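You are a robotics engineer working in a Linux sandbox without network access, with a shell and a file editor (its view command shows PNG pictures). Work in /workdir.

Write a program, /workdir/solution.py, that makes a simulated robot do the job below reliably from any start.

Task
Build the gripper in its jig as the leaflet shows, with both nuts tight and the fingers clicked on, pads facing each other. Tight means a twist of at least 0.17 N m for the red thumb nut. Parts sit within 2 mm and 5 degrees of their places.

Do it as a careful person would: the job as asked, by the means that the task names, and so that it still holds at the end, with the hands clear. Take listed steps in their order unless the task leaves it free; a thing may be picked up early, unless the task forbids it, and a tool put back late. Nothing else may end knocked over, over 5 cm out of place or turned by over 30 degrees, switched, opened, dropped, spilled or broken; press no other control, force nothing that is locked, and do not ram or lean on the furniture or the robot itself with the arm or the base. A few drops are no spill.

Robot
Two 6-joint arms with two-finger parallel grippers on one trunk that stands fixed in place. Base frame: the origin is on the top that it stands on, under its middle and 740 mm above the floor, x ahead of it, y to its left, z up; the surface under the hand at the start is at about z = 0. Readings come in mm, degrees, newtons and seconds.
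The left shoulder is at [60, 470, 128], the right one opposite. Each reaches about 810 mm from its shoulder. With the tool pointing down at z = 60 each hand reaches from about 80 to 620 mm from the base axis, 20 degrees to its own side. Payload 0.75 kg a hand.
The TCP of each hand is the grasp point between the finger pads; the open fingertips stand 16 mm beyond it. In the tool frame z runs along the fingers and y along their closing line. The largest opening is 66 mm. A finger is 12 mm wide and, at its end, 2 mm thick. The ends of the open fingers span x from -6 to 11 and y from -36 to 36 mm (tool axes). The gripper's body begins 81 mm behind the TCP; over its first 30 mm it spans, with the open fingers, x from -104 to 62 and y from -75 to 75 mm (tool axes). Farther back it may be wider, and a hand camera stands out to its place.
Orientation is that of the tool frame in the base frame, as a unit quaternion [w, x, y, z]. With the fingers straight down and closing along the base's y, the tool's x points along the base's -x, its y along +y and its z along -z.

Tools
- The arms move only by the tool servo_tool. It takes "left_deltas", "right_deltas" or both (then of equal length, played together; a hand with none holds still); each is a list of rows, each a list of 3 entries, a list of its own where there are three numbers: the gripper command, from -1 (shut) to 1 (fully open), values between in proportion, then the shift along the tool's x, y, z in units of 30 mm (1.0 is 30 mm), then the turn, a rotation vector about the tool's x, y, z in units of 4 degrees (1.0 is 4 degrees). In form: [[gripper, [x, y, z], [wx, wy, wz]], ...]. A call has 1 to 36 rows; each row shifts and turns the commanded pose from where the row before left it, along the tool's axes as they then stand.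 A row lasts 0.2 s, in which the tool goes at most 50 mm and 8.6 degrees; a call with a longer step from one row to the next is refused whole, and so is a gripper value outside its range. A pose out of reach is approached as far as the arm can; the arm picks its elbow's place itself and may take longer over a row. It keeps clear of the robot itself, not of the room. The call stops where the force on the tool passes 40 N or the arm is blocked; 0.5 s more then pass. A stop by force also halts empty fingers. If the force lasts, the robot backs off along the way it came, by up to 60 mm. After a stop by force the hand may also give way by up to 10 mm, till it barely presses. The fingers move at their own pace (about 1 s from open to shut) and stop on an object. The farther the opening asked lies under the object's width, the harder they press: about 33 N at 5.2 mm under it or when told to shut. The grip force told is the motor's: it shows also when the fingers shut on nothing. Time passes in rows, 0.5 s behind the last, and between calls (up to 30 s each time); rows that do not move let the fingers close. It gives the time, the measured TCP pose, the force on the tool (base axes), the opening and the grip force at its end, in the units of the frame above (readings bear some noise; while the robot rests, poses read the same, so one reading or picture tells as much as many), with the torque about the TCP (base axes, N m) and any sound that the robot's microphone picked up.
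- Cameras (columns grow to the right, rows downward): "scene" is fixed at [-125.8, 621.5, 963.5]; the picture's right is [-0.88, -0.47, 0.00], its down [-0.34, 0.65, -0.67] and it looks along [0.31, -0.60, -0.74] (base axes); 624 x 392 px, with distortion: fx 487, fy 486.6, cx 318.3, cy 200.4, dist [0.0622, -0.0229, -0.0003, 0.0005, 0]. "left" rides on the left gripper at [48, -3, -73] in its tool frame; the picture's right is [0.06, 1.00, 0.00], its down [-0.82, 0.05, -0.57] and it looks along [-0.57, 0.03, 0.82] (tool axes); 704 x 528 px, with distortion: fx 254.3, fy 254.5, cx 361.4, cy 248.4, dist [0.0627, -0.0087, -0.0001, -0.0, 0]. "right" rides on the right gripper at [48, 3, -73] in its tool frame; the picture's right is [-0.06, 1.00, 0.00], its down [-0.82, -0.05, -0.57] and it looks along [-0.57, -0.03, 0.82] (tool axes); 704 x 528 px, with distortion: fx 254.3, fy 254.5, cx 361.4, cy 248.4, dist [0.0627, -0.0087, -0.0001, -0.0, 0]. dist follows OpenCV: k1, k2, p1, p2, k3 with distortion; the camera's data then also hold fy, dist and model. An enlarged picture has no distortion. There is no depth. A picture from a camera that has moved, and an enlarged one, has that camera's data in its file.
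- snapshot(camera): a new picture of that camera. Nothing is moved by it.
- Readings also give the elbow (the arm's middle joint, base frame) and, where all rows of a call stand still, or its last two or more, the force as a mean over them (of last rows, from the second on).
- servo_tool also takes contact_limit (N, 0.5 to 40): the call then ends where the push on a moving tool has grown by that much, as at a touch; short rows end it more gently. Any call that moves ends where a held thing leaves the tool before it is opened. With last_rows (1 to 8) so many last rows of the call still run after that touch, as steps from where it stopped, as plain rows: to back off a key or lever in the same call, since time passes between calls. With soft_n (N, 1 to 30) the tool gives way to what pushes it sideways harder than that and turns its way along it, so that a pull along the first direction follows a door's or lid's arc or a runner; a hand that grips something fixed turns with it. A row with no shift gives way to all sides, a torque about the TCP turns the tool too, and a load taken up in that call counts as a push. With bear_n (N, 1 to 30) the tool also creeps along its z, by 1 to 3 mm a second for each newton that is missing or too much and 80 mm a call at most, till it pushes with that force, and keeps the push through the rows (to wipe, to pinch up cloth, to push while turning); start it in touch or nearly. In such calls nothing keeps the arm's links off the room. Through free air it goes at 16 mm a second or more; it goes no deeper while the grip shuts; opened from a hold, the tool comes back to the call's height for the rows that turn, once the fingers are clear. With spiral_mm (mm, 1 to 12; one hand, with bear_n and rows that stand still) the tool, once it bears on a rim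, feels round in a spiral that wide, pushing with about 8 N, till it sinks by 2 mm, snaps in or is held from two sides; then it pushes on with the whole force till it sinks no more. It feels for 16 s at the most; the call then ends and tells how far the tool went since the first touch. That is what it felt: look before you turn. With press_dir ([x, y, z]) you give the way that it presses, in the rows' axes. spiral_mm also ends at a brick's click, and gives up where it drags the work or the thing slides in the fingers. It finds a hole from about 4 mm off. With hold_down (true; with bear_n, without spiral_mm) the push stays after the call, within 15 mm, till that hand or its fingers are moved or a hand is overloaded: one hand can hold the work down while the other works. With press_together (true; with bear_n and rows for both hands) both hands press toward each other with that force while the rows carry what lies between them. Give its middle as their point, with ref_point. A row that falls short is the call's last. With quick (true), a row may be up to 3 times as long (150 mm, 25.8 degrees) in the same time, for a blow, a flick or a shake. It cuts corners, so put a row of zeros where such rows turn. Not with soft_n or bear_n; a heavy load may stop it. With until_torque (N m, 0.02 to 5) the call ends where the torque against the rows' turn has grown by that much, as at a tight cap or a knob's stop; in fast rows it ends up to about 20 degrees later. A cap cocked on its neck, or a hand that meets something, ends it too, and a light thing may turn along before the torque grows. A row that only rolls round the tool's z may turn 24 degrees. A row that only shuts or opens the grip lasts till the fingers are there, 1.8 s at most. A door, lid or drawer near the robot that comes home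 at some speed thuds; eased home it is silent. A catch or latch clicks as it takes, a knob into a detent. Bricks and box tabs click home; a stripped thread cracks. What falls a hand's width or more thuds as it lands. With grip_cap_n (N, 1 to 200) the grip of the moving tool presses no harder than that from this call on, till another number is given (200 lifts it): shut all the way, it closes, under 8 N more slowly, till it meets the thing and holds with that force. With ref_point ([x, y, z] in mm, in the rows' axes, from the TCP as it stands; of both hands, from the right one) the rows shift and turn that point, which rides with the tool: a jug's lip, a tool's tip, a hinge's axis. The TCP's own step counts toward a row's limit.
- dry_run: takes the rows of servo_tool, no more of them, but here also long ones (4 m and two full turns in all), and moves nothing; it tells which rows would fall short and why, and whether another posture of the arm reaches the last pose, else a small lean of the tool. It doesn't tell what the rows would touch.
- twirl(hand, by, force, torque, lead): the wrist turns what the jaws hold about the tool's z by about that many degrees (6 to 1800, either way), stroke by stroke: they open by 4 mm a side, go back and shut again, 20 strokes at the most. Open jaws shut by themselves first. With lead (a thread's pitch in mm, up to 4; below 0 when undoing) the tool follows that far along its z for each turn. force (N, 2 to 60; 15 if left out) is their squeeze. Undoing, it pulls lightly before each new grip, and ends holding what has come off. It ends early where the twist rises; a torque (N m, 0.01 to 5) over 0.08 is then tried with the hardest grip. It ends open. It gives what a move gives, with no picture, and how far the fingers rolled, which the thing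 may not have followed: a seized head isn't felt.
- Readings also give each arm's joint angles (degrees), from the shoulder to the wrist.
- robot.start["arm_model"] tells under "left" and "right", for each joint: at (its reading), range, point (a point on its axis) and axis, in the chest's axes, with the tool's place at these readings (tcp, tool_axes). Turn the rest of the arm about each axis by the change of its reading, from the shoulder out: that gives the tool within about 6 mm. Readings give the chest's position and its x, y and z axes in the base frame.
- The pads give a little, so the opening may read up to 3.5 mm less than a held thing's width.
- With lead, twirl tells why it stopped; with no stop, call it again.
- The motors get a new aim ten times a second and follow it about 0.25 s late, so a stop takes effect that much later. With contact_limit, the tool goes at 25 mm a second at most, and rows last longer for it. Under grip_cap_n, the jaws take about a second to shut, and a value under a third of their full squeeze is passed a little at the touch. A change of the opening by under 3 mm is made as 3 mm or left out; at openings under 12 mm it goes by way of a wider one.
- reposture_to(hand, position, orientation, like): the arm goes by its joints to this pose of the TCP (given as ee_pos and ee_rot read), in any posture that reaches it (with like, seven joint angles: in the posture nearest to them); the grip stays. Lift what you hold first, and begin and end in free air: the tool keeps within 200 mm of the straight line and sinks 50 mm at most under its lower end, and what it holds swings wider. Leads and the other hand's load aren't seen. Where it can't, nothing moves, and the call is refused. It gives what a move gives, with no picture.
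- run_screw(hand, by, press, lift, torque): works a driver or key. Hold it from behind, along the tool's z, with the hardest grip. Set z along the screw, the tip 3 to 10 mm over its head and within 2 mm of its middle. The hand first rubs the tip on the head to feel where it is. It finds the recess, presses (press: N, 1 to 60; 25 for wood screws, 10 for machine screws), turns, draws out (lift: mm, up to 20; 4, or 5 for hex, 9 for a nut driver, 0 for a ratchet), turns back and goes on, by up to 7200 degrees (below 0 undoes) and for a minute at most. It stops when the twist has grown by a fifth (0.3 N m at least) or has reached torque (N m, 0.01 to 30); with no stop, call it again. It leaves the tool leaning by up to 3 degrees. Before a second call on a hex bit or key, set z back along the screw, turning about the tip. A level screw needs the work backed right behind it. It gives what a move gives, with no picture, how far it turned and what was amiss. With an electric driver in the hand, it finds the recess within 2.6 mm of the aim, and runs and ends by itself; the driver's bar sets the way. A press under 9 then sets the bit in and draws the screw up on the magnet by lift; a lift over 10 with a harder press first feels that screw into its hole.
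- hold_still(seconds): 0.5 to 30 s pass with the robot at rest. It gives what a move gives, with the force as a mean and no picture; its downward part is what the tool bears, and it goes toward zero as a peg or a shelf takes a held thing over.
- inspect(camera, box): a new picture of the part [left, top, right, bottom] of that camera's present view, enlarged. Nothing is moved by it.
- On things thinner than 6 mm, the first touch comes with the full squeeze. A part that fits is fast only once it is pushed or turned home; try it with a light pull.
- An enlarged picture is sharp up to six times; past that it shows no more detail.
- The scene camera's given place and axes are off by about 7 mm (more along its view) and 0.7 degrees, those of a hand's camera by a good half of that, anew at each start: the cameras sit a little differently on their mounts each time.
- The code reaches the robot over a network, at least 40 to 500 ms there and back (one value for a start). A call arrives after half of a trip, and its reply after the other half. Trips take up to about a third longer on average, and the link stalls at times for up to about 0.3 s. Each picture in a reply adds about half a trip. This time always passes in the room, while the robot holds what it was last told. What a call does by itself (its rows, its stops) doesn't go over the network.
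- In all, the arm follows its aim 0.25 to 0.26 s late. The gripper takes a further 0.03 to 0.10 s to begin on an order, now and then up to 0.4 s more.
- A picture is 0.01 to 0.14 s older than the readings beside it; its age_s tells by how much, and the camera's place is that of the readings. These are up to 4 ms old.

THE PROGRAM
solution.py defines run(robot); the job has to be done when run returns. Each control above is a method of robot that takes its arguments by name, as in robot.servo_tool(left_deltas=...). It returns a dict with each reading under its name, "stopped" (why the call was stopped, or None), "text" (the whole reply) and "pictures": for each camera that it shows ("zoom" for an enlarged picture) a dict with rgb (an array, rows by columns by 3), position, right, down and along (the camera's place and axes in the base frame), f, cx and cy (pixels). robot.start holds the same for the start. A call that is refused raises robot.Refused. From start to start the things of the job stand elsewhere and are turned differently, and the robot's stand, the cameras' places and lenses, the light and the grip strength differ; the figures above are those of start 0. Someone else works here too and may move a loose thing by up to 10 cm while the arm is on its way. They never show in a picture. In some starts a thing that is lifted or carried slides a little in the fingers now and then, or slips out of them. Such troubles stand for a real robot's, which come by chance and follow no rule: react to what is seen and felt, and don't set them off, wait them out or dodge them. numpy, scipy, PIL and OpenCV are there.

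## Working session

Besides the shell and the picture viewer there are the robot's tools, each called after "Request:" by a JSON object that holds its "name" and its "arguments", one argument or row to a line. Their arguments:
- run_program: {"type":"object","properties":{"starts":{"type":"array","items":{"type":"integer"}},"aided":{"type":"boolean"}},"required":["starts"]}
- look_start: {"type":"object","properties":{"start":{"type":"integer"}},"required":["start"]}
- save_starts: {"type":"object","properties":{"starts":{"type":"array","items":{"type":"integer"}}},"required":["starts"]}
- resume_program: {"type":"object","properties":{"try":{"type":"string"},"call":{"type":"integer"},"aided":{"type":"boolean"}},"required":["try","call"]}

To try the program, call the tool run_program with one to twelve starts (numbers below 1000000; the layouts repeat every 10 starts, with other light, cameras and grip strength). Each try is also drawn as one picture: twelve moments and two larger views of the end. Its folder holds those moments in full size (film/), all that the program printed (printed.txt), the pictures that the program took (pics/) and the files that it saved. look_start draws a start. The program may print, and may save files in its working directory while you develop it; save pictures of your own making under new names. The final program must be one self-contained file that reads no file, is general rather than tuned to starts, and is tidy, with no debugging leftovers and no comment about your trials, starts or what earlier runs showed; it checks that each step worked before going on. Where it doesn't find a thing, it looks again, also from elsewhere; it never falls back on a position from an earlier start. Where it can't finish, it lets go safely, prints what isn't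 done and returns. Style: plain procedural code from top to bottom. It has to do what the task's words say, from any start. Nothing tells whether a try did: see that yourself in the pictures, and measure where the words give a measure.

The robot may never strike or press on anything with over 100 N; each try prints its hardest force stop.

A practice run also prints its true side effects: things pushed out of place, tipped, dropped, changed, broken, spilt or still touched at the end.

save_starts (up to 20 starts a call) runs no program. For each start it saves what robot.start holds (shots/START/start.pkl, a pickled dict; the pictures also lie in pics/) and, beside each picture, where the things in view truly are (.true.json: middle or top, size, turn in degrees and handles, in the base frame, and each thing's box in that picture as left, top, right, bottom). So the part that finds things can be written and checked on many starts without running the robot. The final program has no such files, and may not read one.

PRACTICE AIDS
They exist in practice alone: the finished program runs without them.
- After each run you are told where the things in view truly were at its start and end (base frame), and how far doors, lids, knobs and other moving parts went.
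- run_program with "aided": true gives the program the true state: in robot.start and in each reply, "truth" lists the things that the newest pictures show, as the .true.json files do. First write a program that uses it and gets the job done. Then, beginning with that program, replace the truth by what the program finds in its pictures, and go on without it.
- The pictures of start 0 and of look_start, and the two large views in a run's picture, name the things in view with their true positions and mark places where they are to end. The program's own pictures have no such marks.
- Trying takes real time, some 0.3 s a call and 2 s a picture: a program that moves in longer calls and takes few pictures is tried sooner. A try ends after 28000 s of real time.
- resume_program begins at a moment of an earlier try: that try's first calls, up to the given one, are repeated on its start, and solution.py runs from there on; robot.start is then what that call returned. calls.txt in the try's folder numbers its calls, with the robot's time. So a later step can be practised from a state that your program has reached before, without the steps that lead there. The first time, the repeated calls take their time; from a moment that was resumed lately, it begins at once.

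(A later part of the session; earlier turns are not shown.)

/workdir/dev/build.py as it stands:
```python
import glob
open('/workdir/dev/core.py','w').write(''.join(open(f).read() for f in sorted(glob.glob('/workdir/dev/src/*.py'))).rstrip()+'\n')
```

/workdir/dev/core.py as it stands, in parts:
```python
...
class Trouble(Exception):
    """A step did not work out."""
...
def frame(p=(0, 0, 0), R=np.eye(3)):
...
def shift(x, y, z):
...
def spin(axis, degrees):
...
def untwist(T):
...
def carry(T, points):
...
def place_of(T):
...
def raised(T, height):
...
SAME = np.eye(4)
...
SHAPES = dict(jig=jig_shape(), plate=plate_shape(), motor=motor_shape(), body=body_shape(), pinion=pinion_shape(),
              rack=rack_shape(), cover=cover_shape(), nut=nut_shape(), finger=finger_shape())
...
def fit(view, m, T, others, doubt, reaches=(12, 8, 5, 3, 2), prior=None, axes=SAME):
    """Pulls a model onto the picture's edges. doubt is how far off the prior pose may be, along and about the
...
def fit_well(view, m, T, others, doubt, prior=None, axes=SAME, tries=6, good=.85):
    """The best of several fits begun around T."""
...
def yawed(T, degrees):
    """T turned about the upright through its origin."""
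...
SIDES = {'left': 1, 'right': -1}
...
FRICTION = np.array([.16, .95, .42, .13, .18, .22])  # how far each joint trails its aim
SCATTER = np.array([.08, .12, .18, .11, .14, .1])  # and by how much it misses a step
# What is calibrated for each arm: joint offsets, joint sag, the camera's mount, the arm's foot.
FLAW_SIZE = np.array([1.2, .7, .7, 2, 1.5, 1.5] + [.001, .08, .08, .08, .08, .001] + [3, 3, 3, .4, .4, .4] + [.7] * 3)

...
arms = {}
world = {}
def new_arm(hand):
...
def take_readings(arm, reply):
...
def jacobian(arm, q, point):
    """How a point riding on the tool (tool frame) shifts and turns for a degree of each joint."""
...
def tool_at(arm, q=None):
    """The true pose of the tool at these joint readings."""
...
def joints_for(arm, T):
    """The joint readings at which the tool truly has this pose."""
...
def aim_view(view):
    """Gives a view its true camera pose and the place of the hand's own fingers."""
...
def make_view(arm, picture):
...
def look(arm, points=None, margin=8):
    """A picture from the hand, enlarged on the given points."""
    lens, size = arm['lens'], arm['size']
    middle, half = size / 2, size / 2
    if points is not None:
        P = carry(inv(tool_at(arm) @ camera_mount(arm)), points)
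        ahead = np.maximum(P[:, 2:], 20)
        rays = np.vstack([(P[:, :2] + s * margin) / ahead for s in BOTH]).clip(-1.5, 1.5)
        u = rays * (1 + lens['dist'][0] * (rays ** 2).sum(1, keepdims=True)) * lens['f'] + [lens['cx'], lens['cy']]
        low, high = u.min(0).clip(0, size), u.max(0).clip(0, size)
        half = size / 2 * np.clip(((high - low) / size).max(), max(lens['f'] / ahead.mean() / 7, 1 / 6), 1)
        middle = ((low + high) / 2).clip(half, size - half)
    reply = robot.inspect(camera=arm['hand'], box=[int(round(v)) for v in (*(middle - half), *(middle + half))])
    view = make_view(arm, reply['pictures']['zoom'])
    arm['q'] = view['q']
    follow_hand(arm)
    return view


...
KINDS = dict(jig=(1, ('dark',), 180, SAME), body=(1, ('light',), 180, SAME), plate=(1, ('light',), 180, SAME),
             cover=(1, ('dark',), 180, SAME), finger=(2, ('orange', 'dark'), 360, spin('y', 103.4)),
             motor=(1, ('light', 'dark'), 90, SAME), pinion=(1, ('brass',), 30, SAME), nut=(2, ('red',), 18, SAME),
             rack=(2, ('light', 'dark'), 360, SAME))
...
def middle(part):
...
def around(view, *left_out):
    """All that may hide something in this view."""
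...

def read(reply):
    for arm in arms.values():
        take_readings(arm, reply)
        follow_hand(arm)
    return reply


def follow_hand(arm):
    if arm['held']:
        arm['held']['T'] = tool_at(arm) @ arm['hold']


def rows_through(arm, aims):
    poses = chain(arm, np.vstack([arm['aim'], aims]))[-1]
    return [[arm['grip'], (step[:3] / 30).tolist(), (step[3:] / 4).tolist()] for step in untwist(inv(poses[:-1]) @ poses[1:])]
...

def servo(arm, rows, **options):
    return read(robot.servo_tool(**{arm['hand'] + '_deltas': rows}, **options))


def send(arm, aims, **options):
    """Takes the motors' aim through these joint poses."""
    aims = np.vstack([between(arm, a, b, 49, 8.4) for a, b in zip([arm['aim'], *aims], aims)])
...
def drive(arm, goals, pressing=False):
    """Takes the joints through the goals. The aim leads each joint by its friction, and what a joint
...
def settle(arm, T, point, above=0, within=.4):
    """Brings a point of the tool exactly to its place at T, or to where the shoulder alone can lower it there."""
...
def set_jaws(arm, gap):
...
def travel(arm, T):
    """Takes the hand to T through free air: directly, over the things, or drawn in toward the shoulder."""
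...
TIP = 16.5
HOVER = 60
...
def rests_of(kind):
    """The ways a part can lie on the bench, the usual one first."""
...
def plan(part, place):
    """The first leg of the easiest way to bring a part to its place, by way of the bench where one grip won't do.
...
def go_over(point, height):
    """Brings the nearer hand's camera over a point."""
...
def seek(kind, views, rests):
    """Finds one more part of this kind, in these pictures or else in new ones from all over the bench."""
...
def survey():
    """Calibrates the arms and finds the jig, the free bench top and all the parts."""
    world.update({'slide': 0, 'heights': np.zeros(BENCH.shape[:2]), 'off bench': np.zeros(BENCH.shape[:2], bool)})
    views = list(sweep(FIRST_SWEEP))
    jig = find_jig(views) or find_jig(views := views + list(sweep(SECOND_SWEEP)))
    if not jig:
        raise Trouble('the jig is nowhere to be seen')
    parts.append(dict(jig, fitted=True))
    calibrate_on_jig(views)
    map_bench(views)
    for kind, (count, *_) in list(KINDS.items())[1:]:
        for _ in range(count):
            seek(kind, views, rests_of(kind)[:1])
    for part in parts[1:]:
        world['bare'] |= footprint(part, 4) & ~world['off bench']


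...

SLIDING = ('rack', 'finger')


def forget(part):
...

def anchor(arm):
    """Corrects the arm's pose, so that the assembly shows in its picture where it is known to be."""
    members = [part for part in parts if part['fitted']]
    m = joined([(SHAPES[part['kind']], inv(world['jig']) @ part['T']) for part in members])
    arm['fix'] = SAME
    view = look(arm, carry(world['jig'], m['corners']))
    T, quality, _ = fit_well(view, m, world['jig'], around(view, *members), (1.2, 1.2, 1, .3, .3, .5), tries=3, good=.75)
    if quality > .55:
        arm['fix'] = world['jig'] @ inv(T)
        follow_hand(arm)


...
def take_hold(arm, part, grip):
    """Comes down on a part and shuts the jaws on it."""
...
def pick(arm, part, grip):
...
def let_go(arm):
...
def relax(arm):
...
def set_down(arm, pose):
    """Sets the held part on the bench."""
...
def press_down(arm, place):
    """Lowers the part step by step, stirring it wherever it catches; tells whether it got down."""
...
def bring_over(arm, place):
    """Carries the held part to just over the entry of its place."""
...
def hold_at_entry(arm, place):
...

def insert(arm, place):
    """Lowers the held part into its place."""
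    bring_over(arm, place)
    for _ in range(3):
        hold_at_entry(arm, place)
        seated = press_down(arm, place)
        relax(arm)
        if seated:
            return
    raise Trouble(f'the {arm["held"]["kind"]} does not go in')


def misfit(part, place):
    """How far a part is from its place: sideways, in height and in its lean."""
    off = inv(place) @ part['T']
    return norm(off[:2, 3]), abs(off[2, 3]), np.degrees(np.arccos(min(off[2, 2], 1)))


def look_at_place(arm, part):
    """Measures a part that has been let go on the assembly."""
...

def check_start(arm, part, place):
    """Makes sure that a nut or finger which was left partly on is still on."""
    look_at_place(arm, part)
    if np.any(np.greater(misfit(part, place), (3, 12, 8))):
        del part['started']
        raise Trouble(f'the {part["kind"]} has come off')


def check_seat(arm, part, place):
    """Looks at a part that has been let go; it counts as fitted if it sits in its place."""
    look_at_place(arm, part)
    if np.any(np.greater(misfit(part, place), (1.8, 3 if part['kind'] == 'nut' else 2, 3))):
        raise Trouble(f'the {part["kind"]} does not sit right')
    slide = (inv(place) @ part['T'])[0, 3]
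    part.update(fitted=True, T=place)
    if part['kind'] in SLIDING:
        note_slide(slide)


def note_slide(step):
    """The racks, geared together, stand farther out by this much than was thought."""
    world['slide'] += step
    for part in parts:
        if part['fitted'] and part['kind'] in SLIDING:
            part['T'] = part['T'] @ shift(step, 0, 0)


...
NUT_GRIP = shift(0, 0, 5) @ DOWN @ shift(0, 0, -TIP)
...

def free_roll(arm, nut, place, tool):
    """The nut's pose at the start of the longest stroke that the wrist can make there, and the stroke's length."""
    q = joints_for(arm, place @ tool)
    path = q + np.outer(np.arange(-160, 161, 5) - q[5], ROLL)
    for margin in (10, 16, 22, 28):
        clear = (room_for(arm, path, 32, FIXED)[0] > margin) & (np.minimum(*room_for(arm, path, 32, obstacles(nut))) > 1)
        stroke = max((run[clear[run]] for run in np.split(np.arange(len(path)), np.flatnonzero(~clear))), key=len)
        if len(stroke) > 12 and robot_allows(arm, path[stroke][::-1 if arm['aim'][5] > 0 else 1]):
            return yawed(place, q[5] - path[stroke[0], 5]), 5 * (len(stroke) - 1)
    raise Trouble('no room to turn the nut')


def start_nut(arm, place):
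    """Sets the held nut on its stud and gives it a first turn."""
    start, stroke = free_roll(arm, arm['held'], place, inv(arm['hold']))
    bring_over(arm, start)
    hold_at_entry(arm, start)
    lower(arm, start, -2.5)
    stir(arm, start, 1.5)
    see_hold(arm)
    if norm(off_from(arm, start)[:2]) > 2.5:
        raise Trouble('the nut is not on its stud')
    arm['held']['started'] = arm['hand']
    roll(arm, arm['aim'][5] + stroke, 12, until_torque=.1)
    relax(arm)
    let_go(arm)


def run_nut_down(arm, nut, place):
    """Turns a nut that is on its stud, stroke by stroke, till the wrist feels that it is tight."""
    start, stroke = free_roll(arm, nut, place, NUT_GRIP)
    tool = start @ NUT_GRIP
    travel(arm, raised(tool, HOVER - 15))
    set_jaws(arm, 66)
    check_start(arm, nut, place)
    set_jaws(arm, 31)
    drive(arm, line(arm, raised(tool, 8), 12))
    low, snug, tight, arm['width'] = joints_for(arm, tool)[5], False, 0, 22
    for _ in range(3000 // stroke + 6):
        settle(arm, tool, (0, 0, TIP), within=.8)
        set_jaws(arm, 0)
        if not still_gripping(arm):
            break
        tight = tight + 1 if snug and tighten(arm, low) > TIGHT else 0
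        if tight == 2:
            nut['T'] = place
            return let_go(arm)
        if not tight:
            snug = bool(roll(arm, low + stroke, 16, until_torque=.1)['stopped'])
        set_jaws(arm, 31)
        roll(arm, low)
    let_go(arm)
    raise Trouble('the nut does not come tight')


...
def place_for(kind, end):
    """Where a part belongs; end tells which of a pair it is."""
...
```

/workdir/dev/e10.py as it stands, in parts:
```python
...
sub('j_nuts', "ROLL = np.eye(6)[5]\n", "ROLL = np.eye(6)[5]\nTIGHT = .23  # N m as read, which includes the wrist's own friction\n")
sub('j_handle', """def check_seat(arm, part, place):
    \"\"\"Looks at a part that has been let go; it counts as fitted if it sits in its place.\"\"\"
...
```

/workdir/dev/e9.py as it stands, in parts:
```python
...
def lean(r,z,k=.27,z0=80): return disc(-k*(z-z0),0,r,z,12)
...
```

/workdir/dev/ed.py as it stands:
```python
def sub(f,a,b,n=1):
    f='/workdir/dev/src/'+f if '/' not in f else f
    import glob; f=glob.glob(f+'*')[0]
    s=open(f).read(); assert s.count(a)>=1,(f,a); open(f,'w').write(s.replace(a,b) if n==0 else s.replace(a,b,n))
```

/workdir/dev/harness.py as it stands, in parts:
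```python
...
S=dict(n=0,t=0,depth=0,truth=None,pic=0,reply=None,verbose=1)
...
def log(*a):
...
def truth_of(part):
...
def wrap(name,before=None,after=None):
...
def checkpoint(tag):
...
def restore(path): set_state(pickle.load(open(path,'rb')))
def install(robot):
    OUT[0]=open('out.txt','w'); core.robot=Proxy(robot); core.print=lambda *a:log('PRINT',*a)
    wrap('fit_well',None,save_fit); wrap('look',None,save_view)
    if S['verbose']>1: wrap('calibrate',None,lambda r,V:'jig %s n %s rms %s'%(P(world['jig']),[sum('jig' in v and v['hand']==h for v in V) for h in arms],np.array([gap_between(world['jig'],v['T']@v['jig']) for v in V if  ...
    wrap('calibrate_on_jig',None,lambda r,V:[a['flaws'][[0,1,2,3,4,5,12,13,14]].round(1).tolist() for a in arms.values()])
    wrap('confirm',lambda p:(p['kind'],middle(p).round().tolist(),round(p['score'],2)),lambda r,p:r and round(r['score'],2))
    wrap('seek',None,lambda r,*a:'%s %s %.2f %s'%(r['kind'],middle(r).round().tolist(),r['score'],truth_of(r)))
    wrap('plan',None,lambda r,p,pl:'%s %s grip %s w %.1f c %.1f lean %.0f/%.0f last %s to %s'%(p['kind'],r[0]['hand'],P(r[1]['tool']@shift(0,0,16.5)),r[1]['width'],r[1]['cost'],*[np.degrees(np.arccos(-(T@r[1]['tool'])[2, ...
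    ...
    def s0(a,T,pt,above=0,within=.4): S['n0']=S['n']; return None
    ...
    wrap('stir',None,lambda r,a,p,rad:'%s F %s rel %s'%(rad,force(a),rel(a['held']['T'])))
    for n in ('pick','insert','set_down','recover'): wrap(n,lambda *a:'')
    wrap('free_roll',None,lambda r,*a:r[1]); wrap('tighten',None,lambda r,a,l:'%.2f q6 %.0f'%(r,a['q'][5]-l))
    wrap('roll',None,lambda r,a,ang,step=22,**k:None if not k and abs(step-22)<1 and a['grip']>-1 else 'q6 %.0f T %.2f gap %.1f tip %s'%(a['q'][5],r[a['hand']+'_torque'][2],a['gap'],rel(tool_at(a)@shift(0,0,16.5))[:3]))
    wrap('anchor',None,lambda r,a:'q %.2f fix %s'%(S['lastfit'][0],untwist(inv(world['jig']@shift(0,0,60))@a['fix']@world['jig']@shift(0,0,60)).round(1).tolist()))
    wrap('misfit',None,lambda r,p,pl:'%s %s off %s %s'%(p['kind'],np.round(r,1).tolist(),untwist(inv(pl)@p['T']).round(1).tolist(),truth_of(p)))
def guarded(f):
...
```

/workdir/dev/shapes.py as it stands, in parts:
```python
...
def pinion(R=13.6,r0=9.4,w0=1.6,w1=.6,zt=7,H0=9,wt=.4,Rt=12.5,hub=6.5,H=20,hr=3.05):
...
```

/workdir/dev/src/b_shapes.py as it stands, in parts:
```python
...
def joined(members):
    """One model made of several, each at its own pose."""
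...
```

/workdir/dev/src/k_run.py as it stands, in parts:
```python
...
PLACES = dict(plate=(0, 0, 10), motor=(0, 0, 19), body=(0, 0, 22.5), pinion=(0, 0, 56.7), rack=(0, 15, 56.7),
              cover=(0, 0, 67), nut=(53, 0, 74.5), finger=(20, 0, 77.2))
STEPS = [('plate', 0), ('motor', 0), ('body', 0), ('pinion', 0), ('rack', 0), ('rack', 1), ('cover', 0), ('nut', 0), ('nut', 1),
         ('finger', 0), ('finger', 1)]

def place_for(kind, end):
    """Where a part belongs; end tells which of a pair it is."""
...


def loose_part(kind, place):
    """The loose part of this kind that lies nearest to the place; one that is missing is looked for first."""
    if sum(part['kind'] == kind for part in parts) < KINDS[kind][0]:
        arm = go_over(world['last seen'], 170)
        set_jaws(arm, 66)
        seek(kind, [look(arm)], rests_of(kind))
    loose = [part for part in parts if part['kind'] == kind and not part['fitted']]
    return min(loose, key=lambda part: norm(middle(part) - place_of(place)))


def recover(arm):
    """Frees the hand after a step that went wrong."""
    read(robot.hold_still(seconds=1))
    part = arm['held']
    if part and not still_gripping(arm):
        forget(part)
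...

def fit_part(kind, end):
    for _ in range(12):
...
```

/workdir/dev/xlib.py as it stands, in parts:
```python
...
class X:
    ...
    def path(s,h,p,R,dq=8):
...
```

```bash
cd /workdir; grep -v "settle" runs/030_start0/out.txt | cut -c1-200
```

```text
975 1500s plan -> finger left grip [0.9, 0.0, 33.9, 105.8, 0.0, 145.6] w 18.0 c 1.0 lean 5/5 last False to [371.3, 311.3, 12.5, -69.7, 84.8, 55.1] cpu 6
975 1500s pick 
978 1504s  measure -> q 0.97 d [-0.2, 0.0, 0.3, 0.3, -0.5, 0.2] est-truth [2.3 1.3 0.1] yaw -131.0 tilt 103 
983 1510s  measure -> q 0.93 d [-0.0, 0.1, -0.1, -0.2, 0.1, -0.1] est-truth [2.2 1.4 0.1] yaw -131.0 tilt 103 
991 1521s  see_hold -> 0.46 q 0.92 d [-0.2, -0.1, 0.1, 0.2, 0.3, -0.2] gap 16.6 est-truth [1.7 1.7 0.2] yaw -129.0 tilt 104 
991 1521s set_down 
994 1527s  see_hold -> 0.26 q 0.88 d [0.0, -0.1, -0.1, -0.1, -0.0, 0.1] gap 16.6 est-truth [ 3.5 -2.1  1.4] yaw 75.0 tilt 105 
997 1531s  see_hold -> 0.53 q 0.86 d [0.0, 0.0, -0.1, 0.5, -0.3, 0.0] gap 16.6 est-truth [ 3.8 -1.3  2.1] yaw 76.0 tilt 104 
998 1532s  press: short by [1.7, -0.6, 4.4] F [-4.0, 1.0, 14.0] rel [362.43, -192.37, 14.04, 9.72, 102.72, -7.1]
1001 1537s plan -> finger left grip [0.0, 0.0, 27.0, 0.0, 120.0, 0.0] w 18.0 c 1.0 lean 43/60 last False to [460.8, 371.6, 0.0, -0.0, -0.0, -90.0] 
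1001 1537s pick 
1005 1548s  measure -> q 0.90 d [-0.1, -1.9, 1.9, 0.2, -0.2, 0.1] est-truth [ 3.5 -2.4  2. ] yaw 79.0 tilt 103 
1010 1554s  measure -> q 0.87 d [0.0, -0.3, 0.2, -0.0, -0.1, 0.0] est-truth [ 3.5 -2.7  2.2] yaw 79.0 tilt 103 
1021 1569s  see_hold -> 0.69 q 0.82 d [0.1, 0.1, 0.0, -0.7, 0.0, 0.2] gap 16.6 est-truth [ 3.  -2.2  1.6] yaw 81.0 tilt 103 
1021 1569s set_down 
1024 1576s  see_hold -> 0.35 q 0.90 d [-0.1, -0.1, -0.0, -0.1, 0.2, -0.4] gap 16.6 est-truth [ 2.9 -4.6  2.5] yaw 91.0 tilt 1 
1027 1579s  see_hold -> 0.21 q 0.89 d [-0.0, 0.1, -0.1, 0.1, -0.0, -0.4] gap 16.6 est-truth [ 2.8 -4.9  3.4] yaw 91.0 tilt 1 
1028 1581s  press: short by [1.9, 0.4, 5.2] F [-6.0, 0.0, 11.0] rel [424.19, -282.12, 2.7, -0.47, -0.29, -179.42]
1031 1585s plan -> finger left grip [-2.0, 0.0, 33.0, 180.0, 0.0, 0.0] w 18.0 c 0.5 lean 0/0 last True to [176.1, -30.7, 77.2, 0.0, 0.0, 89.5] 
1031 1585s pick 
1037 1598s  measure -> q 0.93 d [1.9, 2.0, 1.6, -0.1, -0.5, 1.1] est-truth [ 3.6 -2.9  1.6] yaw 92.0 tilt 0 
1042 1604s  measure -> q 0.96 d [-0.0, -0.2, 0.3, -0.0, 0.0, -0.0] est-truth [ 3.6 -3.   1.9] yaw 92.0 tilt 0 
1047 1611s  see_hold -> 0.93 q 0.93 d [0.1, -0.0, -0.7, -0.5, -0.2, -0.1] gap 16.6 est-truth [ 4.  -2.6  1.8] yaw 91.0 tilt 0 
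1047 1611s CHECKPOINT picked0 1047
1047 1611s insert 
1050 1617s  see_hold -> 0.78 q 0.90 d [0.0, 0.3, 0.5, -0.2, -0.1, -0.0] gap 16.6 est-truth [-0.   0.   0.2] yaw -90.0 tilt 1 
1051 1617s  anchor -> q 0.72 fix [0.0, -0.8, 0.4, 0.7, 0.2, 0.0] 
1060 1632s  see_hold -> 0.13 q 0.91 d [0.1, -0.0, -0.1, 0.0, -0.1, 0.0] gap 16.6 est-truth [ 2.2 -0.3 -0. ] yaw -90.0 tilt 1 
1061 1634s  press: short by [-0.6, -0.3, 3.9] F [-3.0, 12.0, 4.0] rel [19.12, 0.3, 87.49, -0.04, -1.0, -0.0]
1062 1640s   press: short by [-0.0, -0.1, -3.7] F [-4.0, 16.0, -3.0] rel [20.12, 0.24, 79.78, 0.13, -2.14, 0.23]
1062 1640s  stir -> 2 F [-4.0, 16.0, -3.0] rel [20.12, 0.24, 79.78, 0.13, -2.14, 0.23] 
1063 1640s  see_hold -> 0.46 q 0.89 d [0.1, 0.1, 0.3, -0.2, -0.0, -0.1] gap 16.6 est-truth [ 1.7 -0.2  0.3] yaw -90.0 tilt 2 
1064 1642s  press: short by [0.2, -1.4, 6.4] F [2.0, -14.0, 9.0] rel [17.6, -0.36, 79.73, -0.16, 0.42, -0.24]
1065 1643s CHECKPOINT in0 1065
1066 1643s see_hold -> 0.12 q 0.90 d [-0.0, 0.0, 0.1, -0.0, 0.1, 0.1] gap 16.6 est-truth [2.1 0.4 1.3] yaw -90.0 tilt 1 
1067 1645s press: short by [0.2, -1.5, 4.5] F [2.0, -8.0, 14.0] rel [17.59, -0.31, 79.71, -0.1, 0.26, 0.24]
1067 1645s ['stopped', 'text', 'time_s', 'chest position', 'chest axes', 'truth', 'pictures']
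1068 1645s see_hold -> 0.07 q 0.90 d [-0.0, 0.0, 0.0, 0.0, 0.1, 0.0] gap 16.6 est-truth [2.1 0.3 0.8] yaw -90.0 tilt 0 
1069 1646s press: short by [0.1, -1.4, 6.7] F [4.0, -14.0, 8.0] rel [17.35, -0.23, 79.85, -0.12, 0.65, 0.24]
1069 1646s ['stopped', 'text', 'time_s', 'chest position', 'chest axes', 'truth', 'pictures']
1070 1646s see_hold -> 0.06 q 0.91 d [-0.0, 0.0, 0.0, 0.0, 0.1, -0.0] gap 16.6 est-truth [1.7 0.1 1. ] yaw -90.0 tilt 1 
1071 1648s press: short by [1.0, -1.8, 8.0] F [1.0, -2.0, 13.0] rel [16.85, -1.15, 79.16, -0.14, 0.87, 0.06]
1071 1648s ['stopped', 'text', 'time_s', 'chest position', 'chest axes', 'truth', 'pictures']
1072 1648s see_hold -> 0.91 q 0.91 d [-0.5, 0.5, 0.1, 0.7, 0.8, -0.1] gap 17.0 est-truth [1.2 0.2 0.5] yaw -90.0 tilt 1 
1073 1650s press: short by [0.1, -1.6, 10.8] F [3.0, -11.0, 10.0] rel [17.07, -0.36, 79.99, -0.24, 0.78, -0.17]
1073 1650s ['stopped', 'text', 'time_s', 'chest position', 'chest axes', 'truth', 'pictures']
1074 1650s see_hold -> 0.10 q 0.91 d [-0.0, -0.0, -0.1, 0.1, 0.1, -0.1] gap 17.0 est-truth [2.  0.3 0.9] yaw -90.0 tilt 1 
1075 1652s    ! servo_tool None ['heard: snap']
1075 1652s press: short by [0.6, -2.4, 11.4] F [0.0, -2.0, 18.0] rel [16.14, -0.86, 78.54, -0.25, 0.97, 0.26]
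1075 1652s ['stopped', 'text', 'time_s', 'chest position', 'chest axes', 'heard', 'truth', 'pictures']
1076 1652s see_hold -> 1.45 q 0.90 d [-0.2, 1.1, 0.6, 1.2, -0.1, 0.0] gap 17.0 est-truth [1.2 1.  1.1] yaw -90.0 tilt 1 
1077 1654s press: short by [0.0, -1.9, 13.9] F [2.0, -11.0, 13.0] rel [16.41, -0.46, 79.12, -0.49, 1.2, 0.27]
1077 1654s ['stopped', 'text', 'time_s', 'chest position', 'chest axes', 'truth', 'pictures']
1078 1654s see_hold -> 0.39 q 0.88 d [-0.0, 0.3, -0.1, 0.6, 0.1, 0.1] gap 17.0 est-truth [1.9 0.6 1. ] yaw -90.0 tilt 1 
1083 1661s anchor -> q 0.70 fix [0.3, -0.4, 0.0, 0.2, 0.1, 0.0] 
1084 1661s measure -> q 0.91 d [-0.8, -0.0, -0.7, 0.8, 0.0, -0.0] est-truth [1.3 0.2 0.4] yaw -90.0 tilt 0 
1084 1661s misfit -> finger [2.8, 1.2, 0.3] off [-2.8, 0.3, 1.2, -0.2, -0.1, 0.3] est-truth [1.3 0.2 0.4] yaw -90.0 tilt 0 
1084 1661s Traceback (most recent call last):
  File "/workdir/dev/harness.py", line 106, in guarded
    try: f()
         ~^^
  File "solution.py", line 21, in main
    core.relax(arm); core.let_go(arm); core.check_seat(arm,part,target); checkpoint('done%d'%end)
                                       ~~~~~~~~~~~~~~~^^^^^^^^^^^^^^^^^
  File "/workdir/dev/core.py", line 1474, in check_seat
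    raise Trouble(f'the {part["kind"]} does not sit right')
core.Trouble: the finger does not sit right

1084 1661s END cpu 25
```

View /workdir/runs/030_start0/film.png

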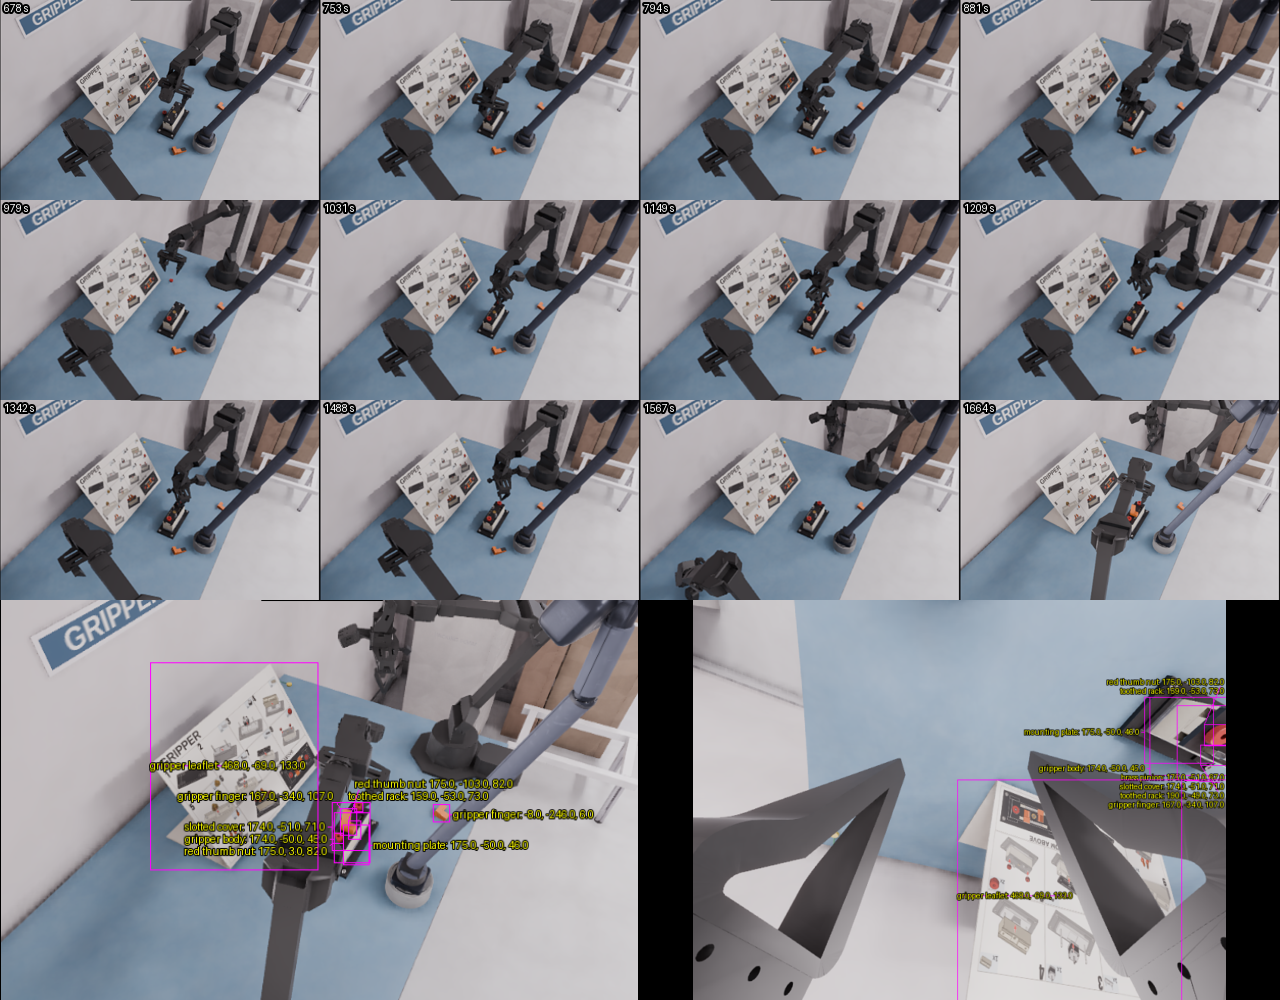

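```bash
cd /workdir; cat > solution.py <<'EOF'
import sys; sys.path.insert(0,'/workdir/dev')
from harness import *
def main():
    restore('/workdir/runs/030_start0/ck_in0.pkl')
    arm=arms['left']; target=place_for('finger',0)
    def show(r):
        J=jacobian(arm,arm['q'],(0,0,0)); w=np.r_[r['left_mean force'] if 'left_mean force' in r else r['left_wrist_force'],r['left_torque']]
        tau=np.degrees(J[:3].T@w[:3])/1000+J[3:].T@w[3:]
        log('e',(arm['aim']-arm['q']).round(2).tolist(),'tau',tau.round(2).tolist(),w.round(1).tolist(),r.get('heard'))
    for j,d in ((1,.8),(1,.8),(2,.6),(2,.6),(1,.5),(3,1.),(3,-2.),(3,1.),(4,1.5),(4,-3.),(4,1.5),(0,.4),(0,-.8),(0,.4),(5,1.5),(5,-3),(5,1.5)):
        a=arm['aim']+d*np.eye(6)[j]
        show(core.send(arm,[a,a,a,a]))
    core.relax(arm)
def run(robot):
    install(robot); guarded(main)
EOF
```

```text
(no output)
```

Request:
{"name": "resume_program", "arguments": {
  "try": "030_start0",
  "call": 1065,
  "aided": true
}}

```text
start 0: the program ran to its end; ended at 1668 s after 18 calls; force stops 0; side effects: gr finger1 is still touched; picture: runs/031_start0/film.png
truly, at the start (base frame, mm): mounting plate middle [264.0, 153.0, 36.0], turned 24.0 degrees; gripper motor middle [152.0, 218.0, 28.0], turned 4.0 degrees; gripper body middle [258.0, -181.0, 22.0], turned 180.0 degrees; brass pinion middle [104.0, -9.0, 10.0], turned -82.0 degrees; slotted cover middle [113.0, -267.0, 4.0], turned -120.0 degrees; toothed rack middle [20.0, 181.0, 16.0], turned -27.0 degrees; toothed rack middle [6.0, -165.0, 16.0], turned 57.0 degrees; red thumb nut middle [313.0, -299.0, 7.0], turned -98.0 degrees; gripper finger middle [-8.0, -246.0, 6.0], turned 170.0 degrees; red thumb nut middle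 [238.0, -75.0, 7.0], turned -178.0 degrees; gripper finger middle [85.0, 80.0, 6.0], turned -131.0 degrees; gripper leaflet middle [468.0, -69.0, 133.0], turned -92.0 degrees
truly, at the end (base frame, mm): mounting plate middle [175.0, -50.0, 46.0], turned 90.0 degrees; gripper body middle [174.0, -50.0, 45.0], turned -90.0 degrees; brass pinion middle [174.0, -50.0, 67.0], turned 46.0 degrees; slotted cover middle [174.0, -50.0, 71.0], turned -90.0 degrees; toothed rack middle [190.0, -48.0, 73.0], turned 90.0 degrees; toothed rack middle [159.0, -53.0, 73.0], turned -90.0 degrees; red thumb nut middle [175.0, -103.0, 82.0], turned 178.0 degrees; gripper finger middle [-8.0, -246.0, 6.0], turned 170.0 degrees; red thumb nut middle [175.0, 3.0, 82.0], turned -153.0 degrees; gripper finger middle [168.0, -33.0, 107.0], turned -90.0 degrees; gripper leaflet middle [468.0, -69.0, 133.0], turned -92.0 degrees
```

```bash
cd /workdir; cut -c1-200 runs/031_start0/out.txt
```

```text
1066 1644s e [0.0, 0.61, 0.39, 0.06, -0.29, -0.0] tau [-0.03, 0.97, 4.13, -0.1, 3.17, 0.0] [-3.9, 16.2, -2.1, -0.2, 0.1, 0.0] None
1067 1646s e [-0.02, 1.1, 0.89, 0.09, -0.75, -0.03] tau [0.3, -1.86, 2.59, 0.06, 3.29, 0.06] [-3.3, 16.8, 3.5, -0.2, 0.0, -0.1] None
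1068 1647s e [-0.02, 1.1, 1.48, 0.09, -0.73, -0.03] tau [0.17, -4.35, -1.43, 0.03, 1.07, 0.0] [-0.8, 4.8, 8.7, 0.1, 0.1, 0.0] None
1069 1648s e [0.01, 1.07, 2.08, -0.01, -0.76, 0.01] tau [0.5, -8.44, -6.95, -0.05, -1.76, 0.01] [3.2, -9.3, 16.7, 0.1, 0.3, -0.0] None
1070 1650s    ! servo_tool None ['heard: snap']
1070 1650s e [-0.01, 1.65, 1.68, -0.07, -0.35, -0.01] tau [0.39, -8.25, -5.16, 0.01, -0.44, 0.01] [1.1, -1.2, 15.7, -0.2, 0.1, -0.0] snap
1071 1651s e [0.07, 1.69, 1.58, 0.61, -0.21, 0.09] tau [-0.31, -9.58, -6.61, -0.42, -1.17, -0.03] [0.3, -4.2, 17.9, -0.4, 0.2, 0.0] None
1072 1653s e [-0.33, 1.63, 1.67, -0.5, -0.37, 0.04] tau [0.94, -8.28, -5.24, 0.45, -0.46, 0.07] [2.3, -1.3, 15.8, -0.1, -0.1, -0.1] None
1073 1654s e [-0.11, 1.65, 1.65, 0.09, -0.35, 0.21] tau [0.5, -7.97, -4.03, -0.07, 0.4, -0.03] [0.2, 3.3, 15.0, -0.3, 0.2, 0.0] None
1074 1656s e [-0.07, 1.69, 1.58, 0.02, 0.86, 0.49] tau [0.37, -7.53, -5.99, 0.08, -1.74, -0.07] [2.1, -6.3, 13.7, -0.5, -0.1, 0.1] None
1075 1657s e [-0.1, 1.79, 1.35, 0.01, -0.93, -0.02] tau [0.31, -10.38, -6.63, -0.04, -0.23, 0.05] [1.5, -3.4, 21.1, 0.5, 0.3, -0.0] None
1076 1658s e [-0.07, 1.76, 1.4, -0.02, 0.39, 0.17] tau [0.3, -7.57, -4.91, 0.03, -0.72, 0.01] [1.0, -1.4, 13.9, -0.4, 0.0, -0.0] None
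1077 1660s e [0.26, 1.8, 1.3, 0.13, 0.42, 0.25] tau [-0.48, -7.85, -5.53, -0.34, -1.16, -0.03] [-0.2, -3.7, 14.3, -0.5, 0.0, 0.0] None
1078 1661s e [-0.51, 1.8, 1.3, 0.1, 0.27, 0.29] tau [0.82, -7.81, -5.55, 0.17, -1.18, -0.03] [2.4, -3.4, 14.3, -0.4, 0.0, 0.0] None
1079 1662s e [-0.09, 1.86, 1.23, 0.1, 0.27, 0.31] tau [0.44, -8.14, -5.88, 0.03, -1.28, -0.07] [1.8, -4.3, 15.0, -0.4, 0.0, 0.1] None
1080 1664s e [-0.09, 1.88, 1.17, 0.1, 0.31, 1.32] tau [0.37, -8.67, -6.74, -0.17, -1.54, -0.2] [2.1, -7.5, 16.8, -0.0, 0.2, 0.2] None
1081 1665s e [-0.06, 1.93, 1.09, 0.0, 0.28, -0.5] tau [0.37, -10.08, -8.98, 0.04, -2.7, 0.13] [4.3, -14.0, 19.8, 0.2, 0.2, -0.1] None
1082 1667s e [-0.07, 1.9, 1.16, 0.0, 0.24, 0.49] tau [0.2, -9.87, -8.06, -0.14, -1.98, -0.07] [2.8, -10.6, 19.5, 0.2, 0.2, 0.1] None
1083 1668s END cpu 3
```

```bash
cd /workdir/dev; cat > e11.py <<'EOF'
from ed import sub
sub('d_', "SCATTER = np.array([.08, .12, .18, .11, .14, .1])  # and by how much it misses a step\n",
 "SCATTER = np.array([.08, .12, .18, .11, .14, .1])  # and by how much it misses a step\nSTIFFNESS = np.array([5, 9, 4.5, .9, .9, .18])  # N m for a degree\n")
sub('g_', """def read(reply):
    for arm in arms.values():
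        take_readings(arm, reply)
        follow_hand(arm)
    return reply
""", """def read(reply):
    listen(reply)
    for arm in arms.values():
        take_readings(arm, reply)
        follow_hand(arm)
    return reply


def listen(reply):
    if 'snap' in str(reply.get('heard')):
        for arm in arms.values():
            if arm['held']:
                arm['held']['clicked'] = True
""")
sub('g_', """def servo(arm, rows, **options):
    return read(robot.servo_tool(**{arm['hand'] + '_deltas': rows}, **options))
""", """def servo(arm, rows, **options):
    try:
        return read(robot.servo_tool(**{arm['hand'] + '_deltas': rows}, **options))
    except robot.Refused as refusal:
        raise Trouble(f'a move was refused: {refusal}') from refusal
""")
sub('e_', "    view = make_view(arm, reply['pictures']['zoom'])\n", "    listen(reply)\n    view = make_view(arm, reply['pictures']['zoom'])\n")
sub('i_', "world.update({'slide': 0, 'heights'", "world.update({'heights'")
sub('j_handle', '''def anchor(arm):
    """Corrects the arm's pose, so that the assembly shows in its picture where it is known to be."""
    members = [part for part in parts if part['fitted']]
    m = joined([(SHAPES[part['kind']], inv(world['jig']) @ part['T']) for part in members])
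    arm['fix'] = SAME
    view = look(arm, carry(world['jig'], m['corners']))
    T, quality, _ = fit_well(view, m, world['jig'], around(view, *members), (1.2, 1.2, 1, .3, .3, .5), tries=3, good=.75)
    if quality > .55:
        arm['fix'] = world['jig'] @ inv(T)
        follow_hand(arm)
''', '''def fit_group(view, members, doubt):
    """Fits parts that move as one; gives the pose of the first and how well they fit."""
    base = members[0]['T']
    m = joined([(SHAPES[part['kind']], inv(base) @ part['T']) for part in members])
    return fit_well(view, m, base, around(view, *members), doubt, axes=base, tries=3, good=.75)[:2]


def anchor(arm):
    """Corrects the arm's pose, so that the assembly shows in its picture where it is known to be,
    and measures how far the racks have slid."""
    members = [part for part in parts if part['fitted']]
    arm['fix'] = SAME
    view = look(arm, np.vstack([carry(part['T'], SHAPES[part['kind']]['corners']) for part in members]))
    T, quality = fit_group(view, members, (1.2, 1.2, 1, .3, .3, .5))
    if quality > .55:
        arm['fix'] = world['jig'] @ inv(T)
        follow_hand(arm)
        aim_view(view)
        for group in filter(None, map(sliders, (0, 1))):
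            T, quality = fit_group(view, group, (2, .3, .3, .1, .1, .1))
            if quality > .55:
                note_slide(group[0]['end'], (inv(group[0]['T']) @ T)[0, 3])


def sliders(end):
    """One of the racks and its finger, as far as they are fitted."""
    return [part for kind in SLIDING for part in parts if part['kind'] == kind and part['fitted'] and part['end'] == end]


def note_slide(end, step):
    for part in sliders(end):
        part['T'] = part['T'] @ shift(step, 0, 0)


def slide_of(end):
    """How far a rack stands out from its place. One that is not in yet will follow the other, by the pinion."""
    racks = sliders(end) or sliders(1 - end)
    return (inv(racks[0]['place']) @ racks[0]['T'])[0, 3] if racks else 0


def seat_of(part):
    """Where the part has to go now."""
    return part['place'] @ shift(slide_of(part['end']) if part['kind'] in SLIDING else 0, 0, 0)
''')
sub('j_handle', '''def insert(arm, place):
    """Lowers the held part into its place."""
    bring_over(arm, place)
    for _ in range(3):
        hold_at_entry(arm, place)
        seated = press_down(arm, place)
        relax(arm)
        if seated:
            return
    raise Trouble(f'the {arm["held"]["kind"]} does not go in')


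def misfit(part, place):
    """How far a part is from its place: sideways, in height and in its lean."""
    off = inv(place) @ part['T']
    return norm(off[:2, 3]), abs(off[2, 3]), np.degrees(np.arccos(min(off[2, 2], 1)))
''', '''def insert(arm):
    """Lowers the held part into its place."""
    part = arm['held']
    bring_over(arm, seat_of(part))
    for _ in range(3):
        hold_at_entry(arm, seat_of(part))
        seated = press_down(arm, seat_of(part))
        relax(arm)
        if seated or part.get('clicked'):
            return
    raise Trouble(f'the {part["kind"]} does not go in')


def misfit(part):
    """How far a part is from its place: along it, across it, in height and in its lean."""
    off = inv(seat_of(part)) @ part['T']
    return np.r_[np.abs(place_of(off)), np.degrees(np.arccos(min(off[2, 2], 1)))]
''')
sub('j_handle', '''def check_start(arm, part, place):
    """Makes sure that a nut or finger which was left partly on is still on."""
    look_at_place(arm, part)
    if np.any(np.greater(misfit(part, place), (3, 12, 8))):
        del part['started']
        raise Trouble(f'the {part["kind"]} has come off')


def check_seat(arm, part, place):
    """Looks at a part that has been let go; it counts as fitted if it sits in its place."""
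    look_at_place(arm, part)
    if np.any(np.greater(misfit(part, place), (1.8, 3 if part['kind'] == 'nut' else 2, 3))):
        raise Trouble(f'the {part["kind"]} does not sit right')
    slide = (inv(place) @ part['T'])[0, 3]
    part.update(fitted=True, T=place)
    if part['kind'] in SLIDING:
        note_slide(slide)


def note_slide(step):
    """The racks, geared together, stand farther out by this much than was thought."""
    world['slide'] += step
    for part in parts:
        if part['fitted'] and part['kind'] in SLIDING:
            part['T'] = part['T'] @ shift(step, 0, 0)
''', '''def check_seat(arm, part):
    """Looks at a part that has been let go; it counts as fitted if it sits in its place."""
    look_at_place(arm, part)
    if (misfit(part) > SEATED.get(part['kind'], (1.7, 1.7, 2, 3))).any():
        raise Trouble(f'the {part["kind"]} does not sit right')
    slide = (inv(seat_of(part)) @ part['T'])[0, 3]
    part.update(T=seat_of(part), fitted=True)
    if part['kind'] in SLIDING:
        note_slide(part['end'], slide)
''')
sub('j_handle', "SLIDING = ('rack', 'finger')\n", "SLIDING = ('rack', 'finger')\nSEATED = dict(rack=(2.9, 1.7, 2, 3), nut=(2, 2, 3, 4), finger=(8, 2, 2.5, 4))\n")
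sub('j_nuts', '''def start_nut(arm, place):
    """Sets the held nut on its stud and gives it a first turn."""
    start, stroke = free_roll(arm, arm['held'], place, inv(arm['hold']))
''', '''def start_nut(arm):
    """Sets the held nut on its stud and gives it a first turn."""
    start, stroke = free_roll(arm, arm['held'], inv(arm['hold']))
''')
sub('j_nuts', '''def free_roll(arm, nut, place, tool):''', '''def free_roll(arm, nut, tool):''')
sub('j_nuts', '''    q = joints_for(arm, place @ tool)
''', '''    q = joints_for(arm, nut['place'] @ tool)
''')
sub('j_nuts', "return yawed(place, q[5]", "return yawed(nut['place'], q[5]")
sub('j_nuts', '''def run_nut_down(arm, nut, place):
    """Turns a nut that is on its stud, stroke by stroke, till the wrist feels that it is tight."""
    start, stroke = free_roll(arm, nut, place, NUT_GRIP)
    tool = start @ NUT_GRIP
    travel(arm, raised(tool, HOVER - 15))
    set_jaws(arm, 66)
    check_start(arm, nut, place)
''', '''def run_nut_down(arm, nut):
    """Turns a nut that is on its stud, stroke by stroke, till the wrist feels that it is tight."""
    start, stroke = free_roll(arm, nut, NUT_GRIP)
    tool = start @ NUT_GRIP
    travel(arm, raised(tool, HOVER - 15))
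    look_at_place(arm, nut)
    if (misfit(nut) > (3, 3, 13, 9)).any():
        nut['started'] = None
        raise Trouble('the nut is not on its stud')
''')
sub('j_nuts', "nut['T'] = place\n", "nut['T'] = nut['place']\n")
open('src/j_ofingers.py','w').write('''

# ---------------------------------------------------------------- the fingers

SOCKET = (0, 16.5, 0)


def click_on(arm):
    """Presses the held finger straight down on its rack, harder and harder till it is heard to click."""
    finger = arm['held']
    finger['started'] = arm['hand']
    for force in (12, 16, 20, 24, 28):
        if not finger.get('clicked'):
            levers = np.degrees(jacobian(arm, arm['q'], carry(arm['hold'], [SOCKET])[0])[2]) / 1000
            drive(arm, [arm['q'] - levers * force / STIFFNESS], True)
    relax(arm)
    let_go(arm)
    if not finger.get('clicked'):
        raise Trouble('the finger does not click')


def grip_in_place(finger):
    """Takes hold of a finger that is on its rack; gives the arm."""
    arm, grip, *_ = plan(finger, finger['T'])
    grip[arm['hand']] = grip.get(arm['hand'], 0) + 1
    take_hold(arm, finger, grip)
    grip[arm['hand']] -= 1
    return arm


def centre_fingers():
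    """Slides the racks back to their places, where fitting the fingers has moved them."""
    for _ in range(6):
        end = max((0, 1), key=lambda end: abs(slide_of(end)))
        slide, finger = slide_of(end), sliders(end)[1]
        if abs(slide) < 1:
            return
        arm = grip_in_place(finger)
        settle(arm, frame(-slide * finger['T'][:3, 0]) @ tool_at(arm), (0, 0, TIP))
        let_go(arm)
        finger['T'] = seat_of(finger)
        note_slide(end, -slide)
        check_seat(arm, finger)
    raise Trouble('the fingers could not be centred')
''')
s=open('src/k_run.py').read()
a=s.index('def place_for'); b=s.index('def recover')
s=s[:a]+'''def loose_part(kind, place):
    """The loose part of this kind that lies nearest to the place; one that is missing is looked for first."""
    if sum(part['kind'] == kind for part in parts) < KINDS[kind][0]:
        arm = go_over(world['last seen'], 170)
        set_jaws(arm, 66)
        return seek(kind, [look(arm)], rests_of(kind))
    loose = [part for part in parts if part['kind'] == kind and not part['fitted']]
    return min(loose, key=lambda part: norm(middle(part) - place_of(place)))


'''+s[b:s.index('def fit_part')]+'''def advance(part):
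    """Takes a part one stage on toward being fitted."""
    if part.get('started'):
        arm = arms[part['started']]
        if part['kind'] == 'nut':
            run_nut_down(arm, part)
        elif not part.get('clicked'):
            click_on(arm := grip_in_place(part))
        return check_seat(arm, part)
    arm, grip, part['T'], target, last = plan(part, part['place'])
    grip[arm['hand']] = grip.get(arm['hand'], 0) + 1
    pick(arm, part, grip)
    if not last:
        set_down(arm, target)
    else:
        part['place'] = target
        if part['kind'] == 'nut':
            start_nut(arm)
        elif part['kind'] == 'finger':
            insert(arm)
            click_on(arm)
        else:
            insert(arm)
            let_go(arm)
            check_seat(arm, part)
    grip[arm['hand']] -= 1


def fit_part(kind, end):
    place, part = world['jig'] @ spin('z', 180 * end) @ shift(*PLACES[kind]), None
    for _ in range(16):
        if not any(part is other for other in parts):
            part = loose_part(kind, place)
            part.update(place=place, end=end)
        try:
            advance(part)
        except Trouble as trouble:
            print('Trying again:', trouble)
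            for arm in arms.values():
                recover(arm)
        if part['fitted']:
            return
    raise Trouble(f'the {kind} could not be fitted')


def withdraw():
    """Sets down whatever is still held and takes both hands clear."""
    for arm in sorted(arms.values(), key=lambda arm: not arm['busy']):
        for step in (recover, park):
            try:
                step(arm)
            except Trouble as trouble:
                print('While withdrawing:', trouble)


def run(given_robot):
    global robot
    robot = given_robot
    for hand in SIDES:
        arms[hand] = new_arm(hand)
    to_do = [('find the parts', survey)]
    to_do += [(f'fit the {"second " * end}{kind}', functools.partial(fit_part, kind, end)) for kind, end in STEPS]
    to_do += [('centre the fingers', centre_fingers)]
    try:
        while to_do:
            to_do[0][1]()
            to_do.pop(0)
        print('The gripper is built.')
    except Trouble as trouble:
        print(f'Stopped, because {trouble}. Not done:', ', '.join(name for name, _ in to_do))
    withdraw()
'''
s=s.replace('''    read(robot.hold_still(seconds=1))
    part = arm['held']
''','''    if not arm['busy']:
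        return
    read(robot.hold_still(seconds=1))
    part = arm['held']
''')
open('src/k_run.py','w').write(s)
EOF
python e11.py && python build.py && python - <<'EOF'
import re
s=open('harness.py').read()
s=s.replace("""wrap('misfit',None,lambda r,p,pl:'%s %s off %s %s'%(p['kind'],np.round(r,1).tolist(),untwist(inv(pl)@p['T']).round(1).tolist(),truth_of(p)))""",
"""wrap('misfit',None,lambda r,p:'%s off %s %s'%(p['kind'],untwist(inv(seat_of(p))@p['T']).round(1).tolist(),truth_of(p)))
    wrap('note_slide',None,lambda r,e,st:'end %d by %.1f q %.2f now %.1f %s'%(e,st,S['lastfit'][0],slide_of(e),truth_of(sliders(e)[0])))
    wrap('survey',None,lambda r:checkpoint('survey')); wrap('fit_part',None,lambda r,k,e:checkpoint('%s%d'%(k,e)))""")
s=s.replace("""wrap('anchor',None,lambda r,a:'q %.2f fix %s'%(S['lastfit'][0],""","""wrap('fit_group',None,lambda r,v,m,d:S.update(gq=r[1]) if len(m)>2 or m[0]['kind']=='jig' else None)
    wrap('anchor',None,lambda r,a:'q %.2f fix %s'%(S['gq'],""")
s=s.replace("for n in ('pick','insert','set_down','recover')","for n in ('pick','insert','set_down','recover','click_on','grip_in_place')")
s+='''
def full(robot):
    install(robot); guarded(lambda:core.run(core.robot))
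'''
open('harness.py','w').write(s)
EOF
cat > ../solution.py <<'EOF'
import sys; sys.path.insert(0,'/workdir/dev')
from harness import *
def main():
    restore('/workdir/runs/030_start0/ck_picked0.pkl')
    J=world['jig']
    for p in parts:
        if p['fitted'] and p['kind']=='rack':
            p['end']=int((inv(J)@p['T'])[1,3]<0); p['place']=J@spin('z',180*p['end'])@shift(*PLACES['rack'])
    arm=arms['left']; part=arm['held']; part.update(end=0,place=J@shift(*PLACES['finger']))
    core.insert(arm); core.click_on(arm); core.check_seat(arm,part); checkpoint('finger0')
    core.fit_part('finger',1)
    core.centre_fingers()
    core.withdraw()
def run(robot):
    install(robot); guarded(main)
EOF
```

```text
(no output)
```

Request:
{"name": "resume_program", "arguments": {
  "try": "030_start0",
  "call": 1047,
  "aided": true
}}

```text
start 0: the program ran to its end; ended at 1811 s after 126 calls; force stops 0; side effects: none; picture: runs/032_start0/film.png
truly, at the start (base frame, mm): mounting plate middle [264.0, 153.0, 36.0], turned 24.0 degrees; gripper motor middle [152.0, 218.0, 28.0], turned 4.0 degrees; gripper body middle [258.0, -181.0, 22.0], turned 180.0 degrees; brass pinion middle [104.0, -9.0, 10.0], turned -82.0 degrees; slotted cover middle [113.0, -267.0, 4.0], turned -120.0 degrees; toothed rack middle [20.0, 181.0, 16.0], turned -27.0 degrees; toothed rack middle [6.0, -165.0, 16.0], turned 57.0 degrees; red thumb nut middle [313.0, -299.0, 7.0], turned -98.0 degrees; gripper finger middle [-8.0, -246.0, 6.0], turned 170.0 degrees; red thumb nut middle [238.0, -75.0, 7.0], turned -178.0 degrees; gripper finger middle [85.0, 80.0, 6.0], turned -131.0 degrees; gripper leaflet middle [468.0, -69.0, 133.0], turned -92.0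 degrees
truly, at the end (base frame, mm): mounting plate middle [175.0, -50.0, 46.0], turned 90.0 degrees; gripper motor middle [175.0, -51.0, 47.0], turned 90.0 degrees; gripper body middle [174.0, -50.0, 45.0], turned -90.0 degrees; brass pinion middle [175.0, -50.0, 67.0], turned 31.0 degrees; slotted cover middle [174.0, -51.0, 71.0], turned -90.0 degrees; toothed rack middle [190.0, -50.0, 73.0], turned 90.0 degrees; toothed rack middle [159.0, -50.0, 73.0], turned -90.0 degrees; red thumb nut middle [175.0, -103.0, 82.0], turned 178.0 degrees; gripper finger middle [182.0, -69.0, 107.0], turned 90.0 degrees; red thumb nut middle [175.0, 3.0, 82.0], turned -153.0 degrees; gripper finger middle [167.0, -31.0, 107.0], turned -90.0 degrees; gripper leaflet middle [468.0, -69.0, 133.0], turned -92.0 degrees
```

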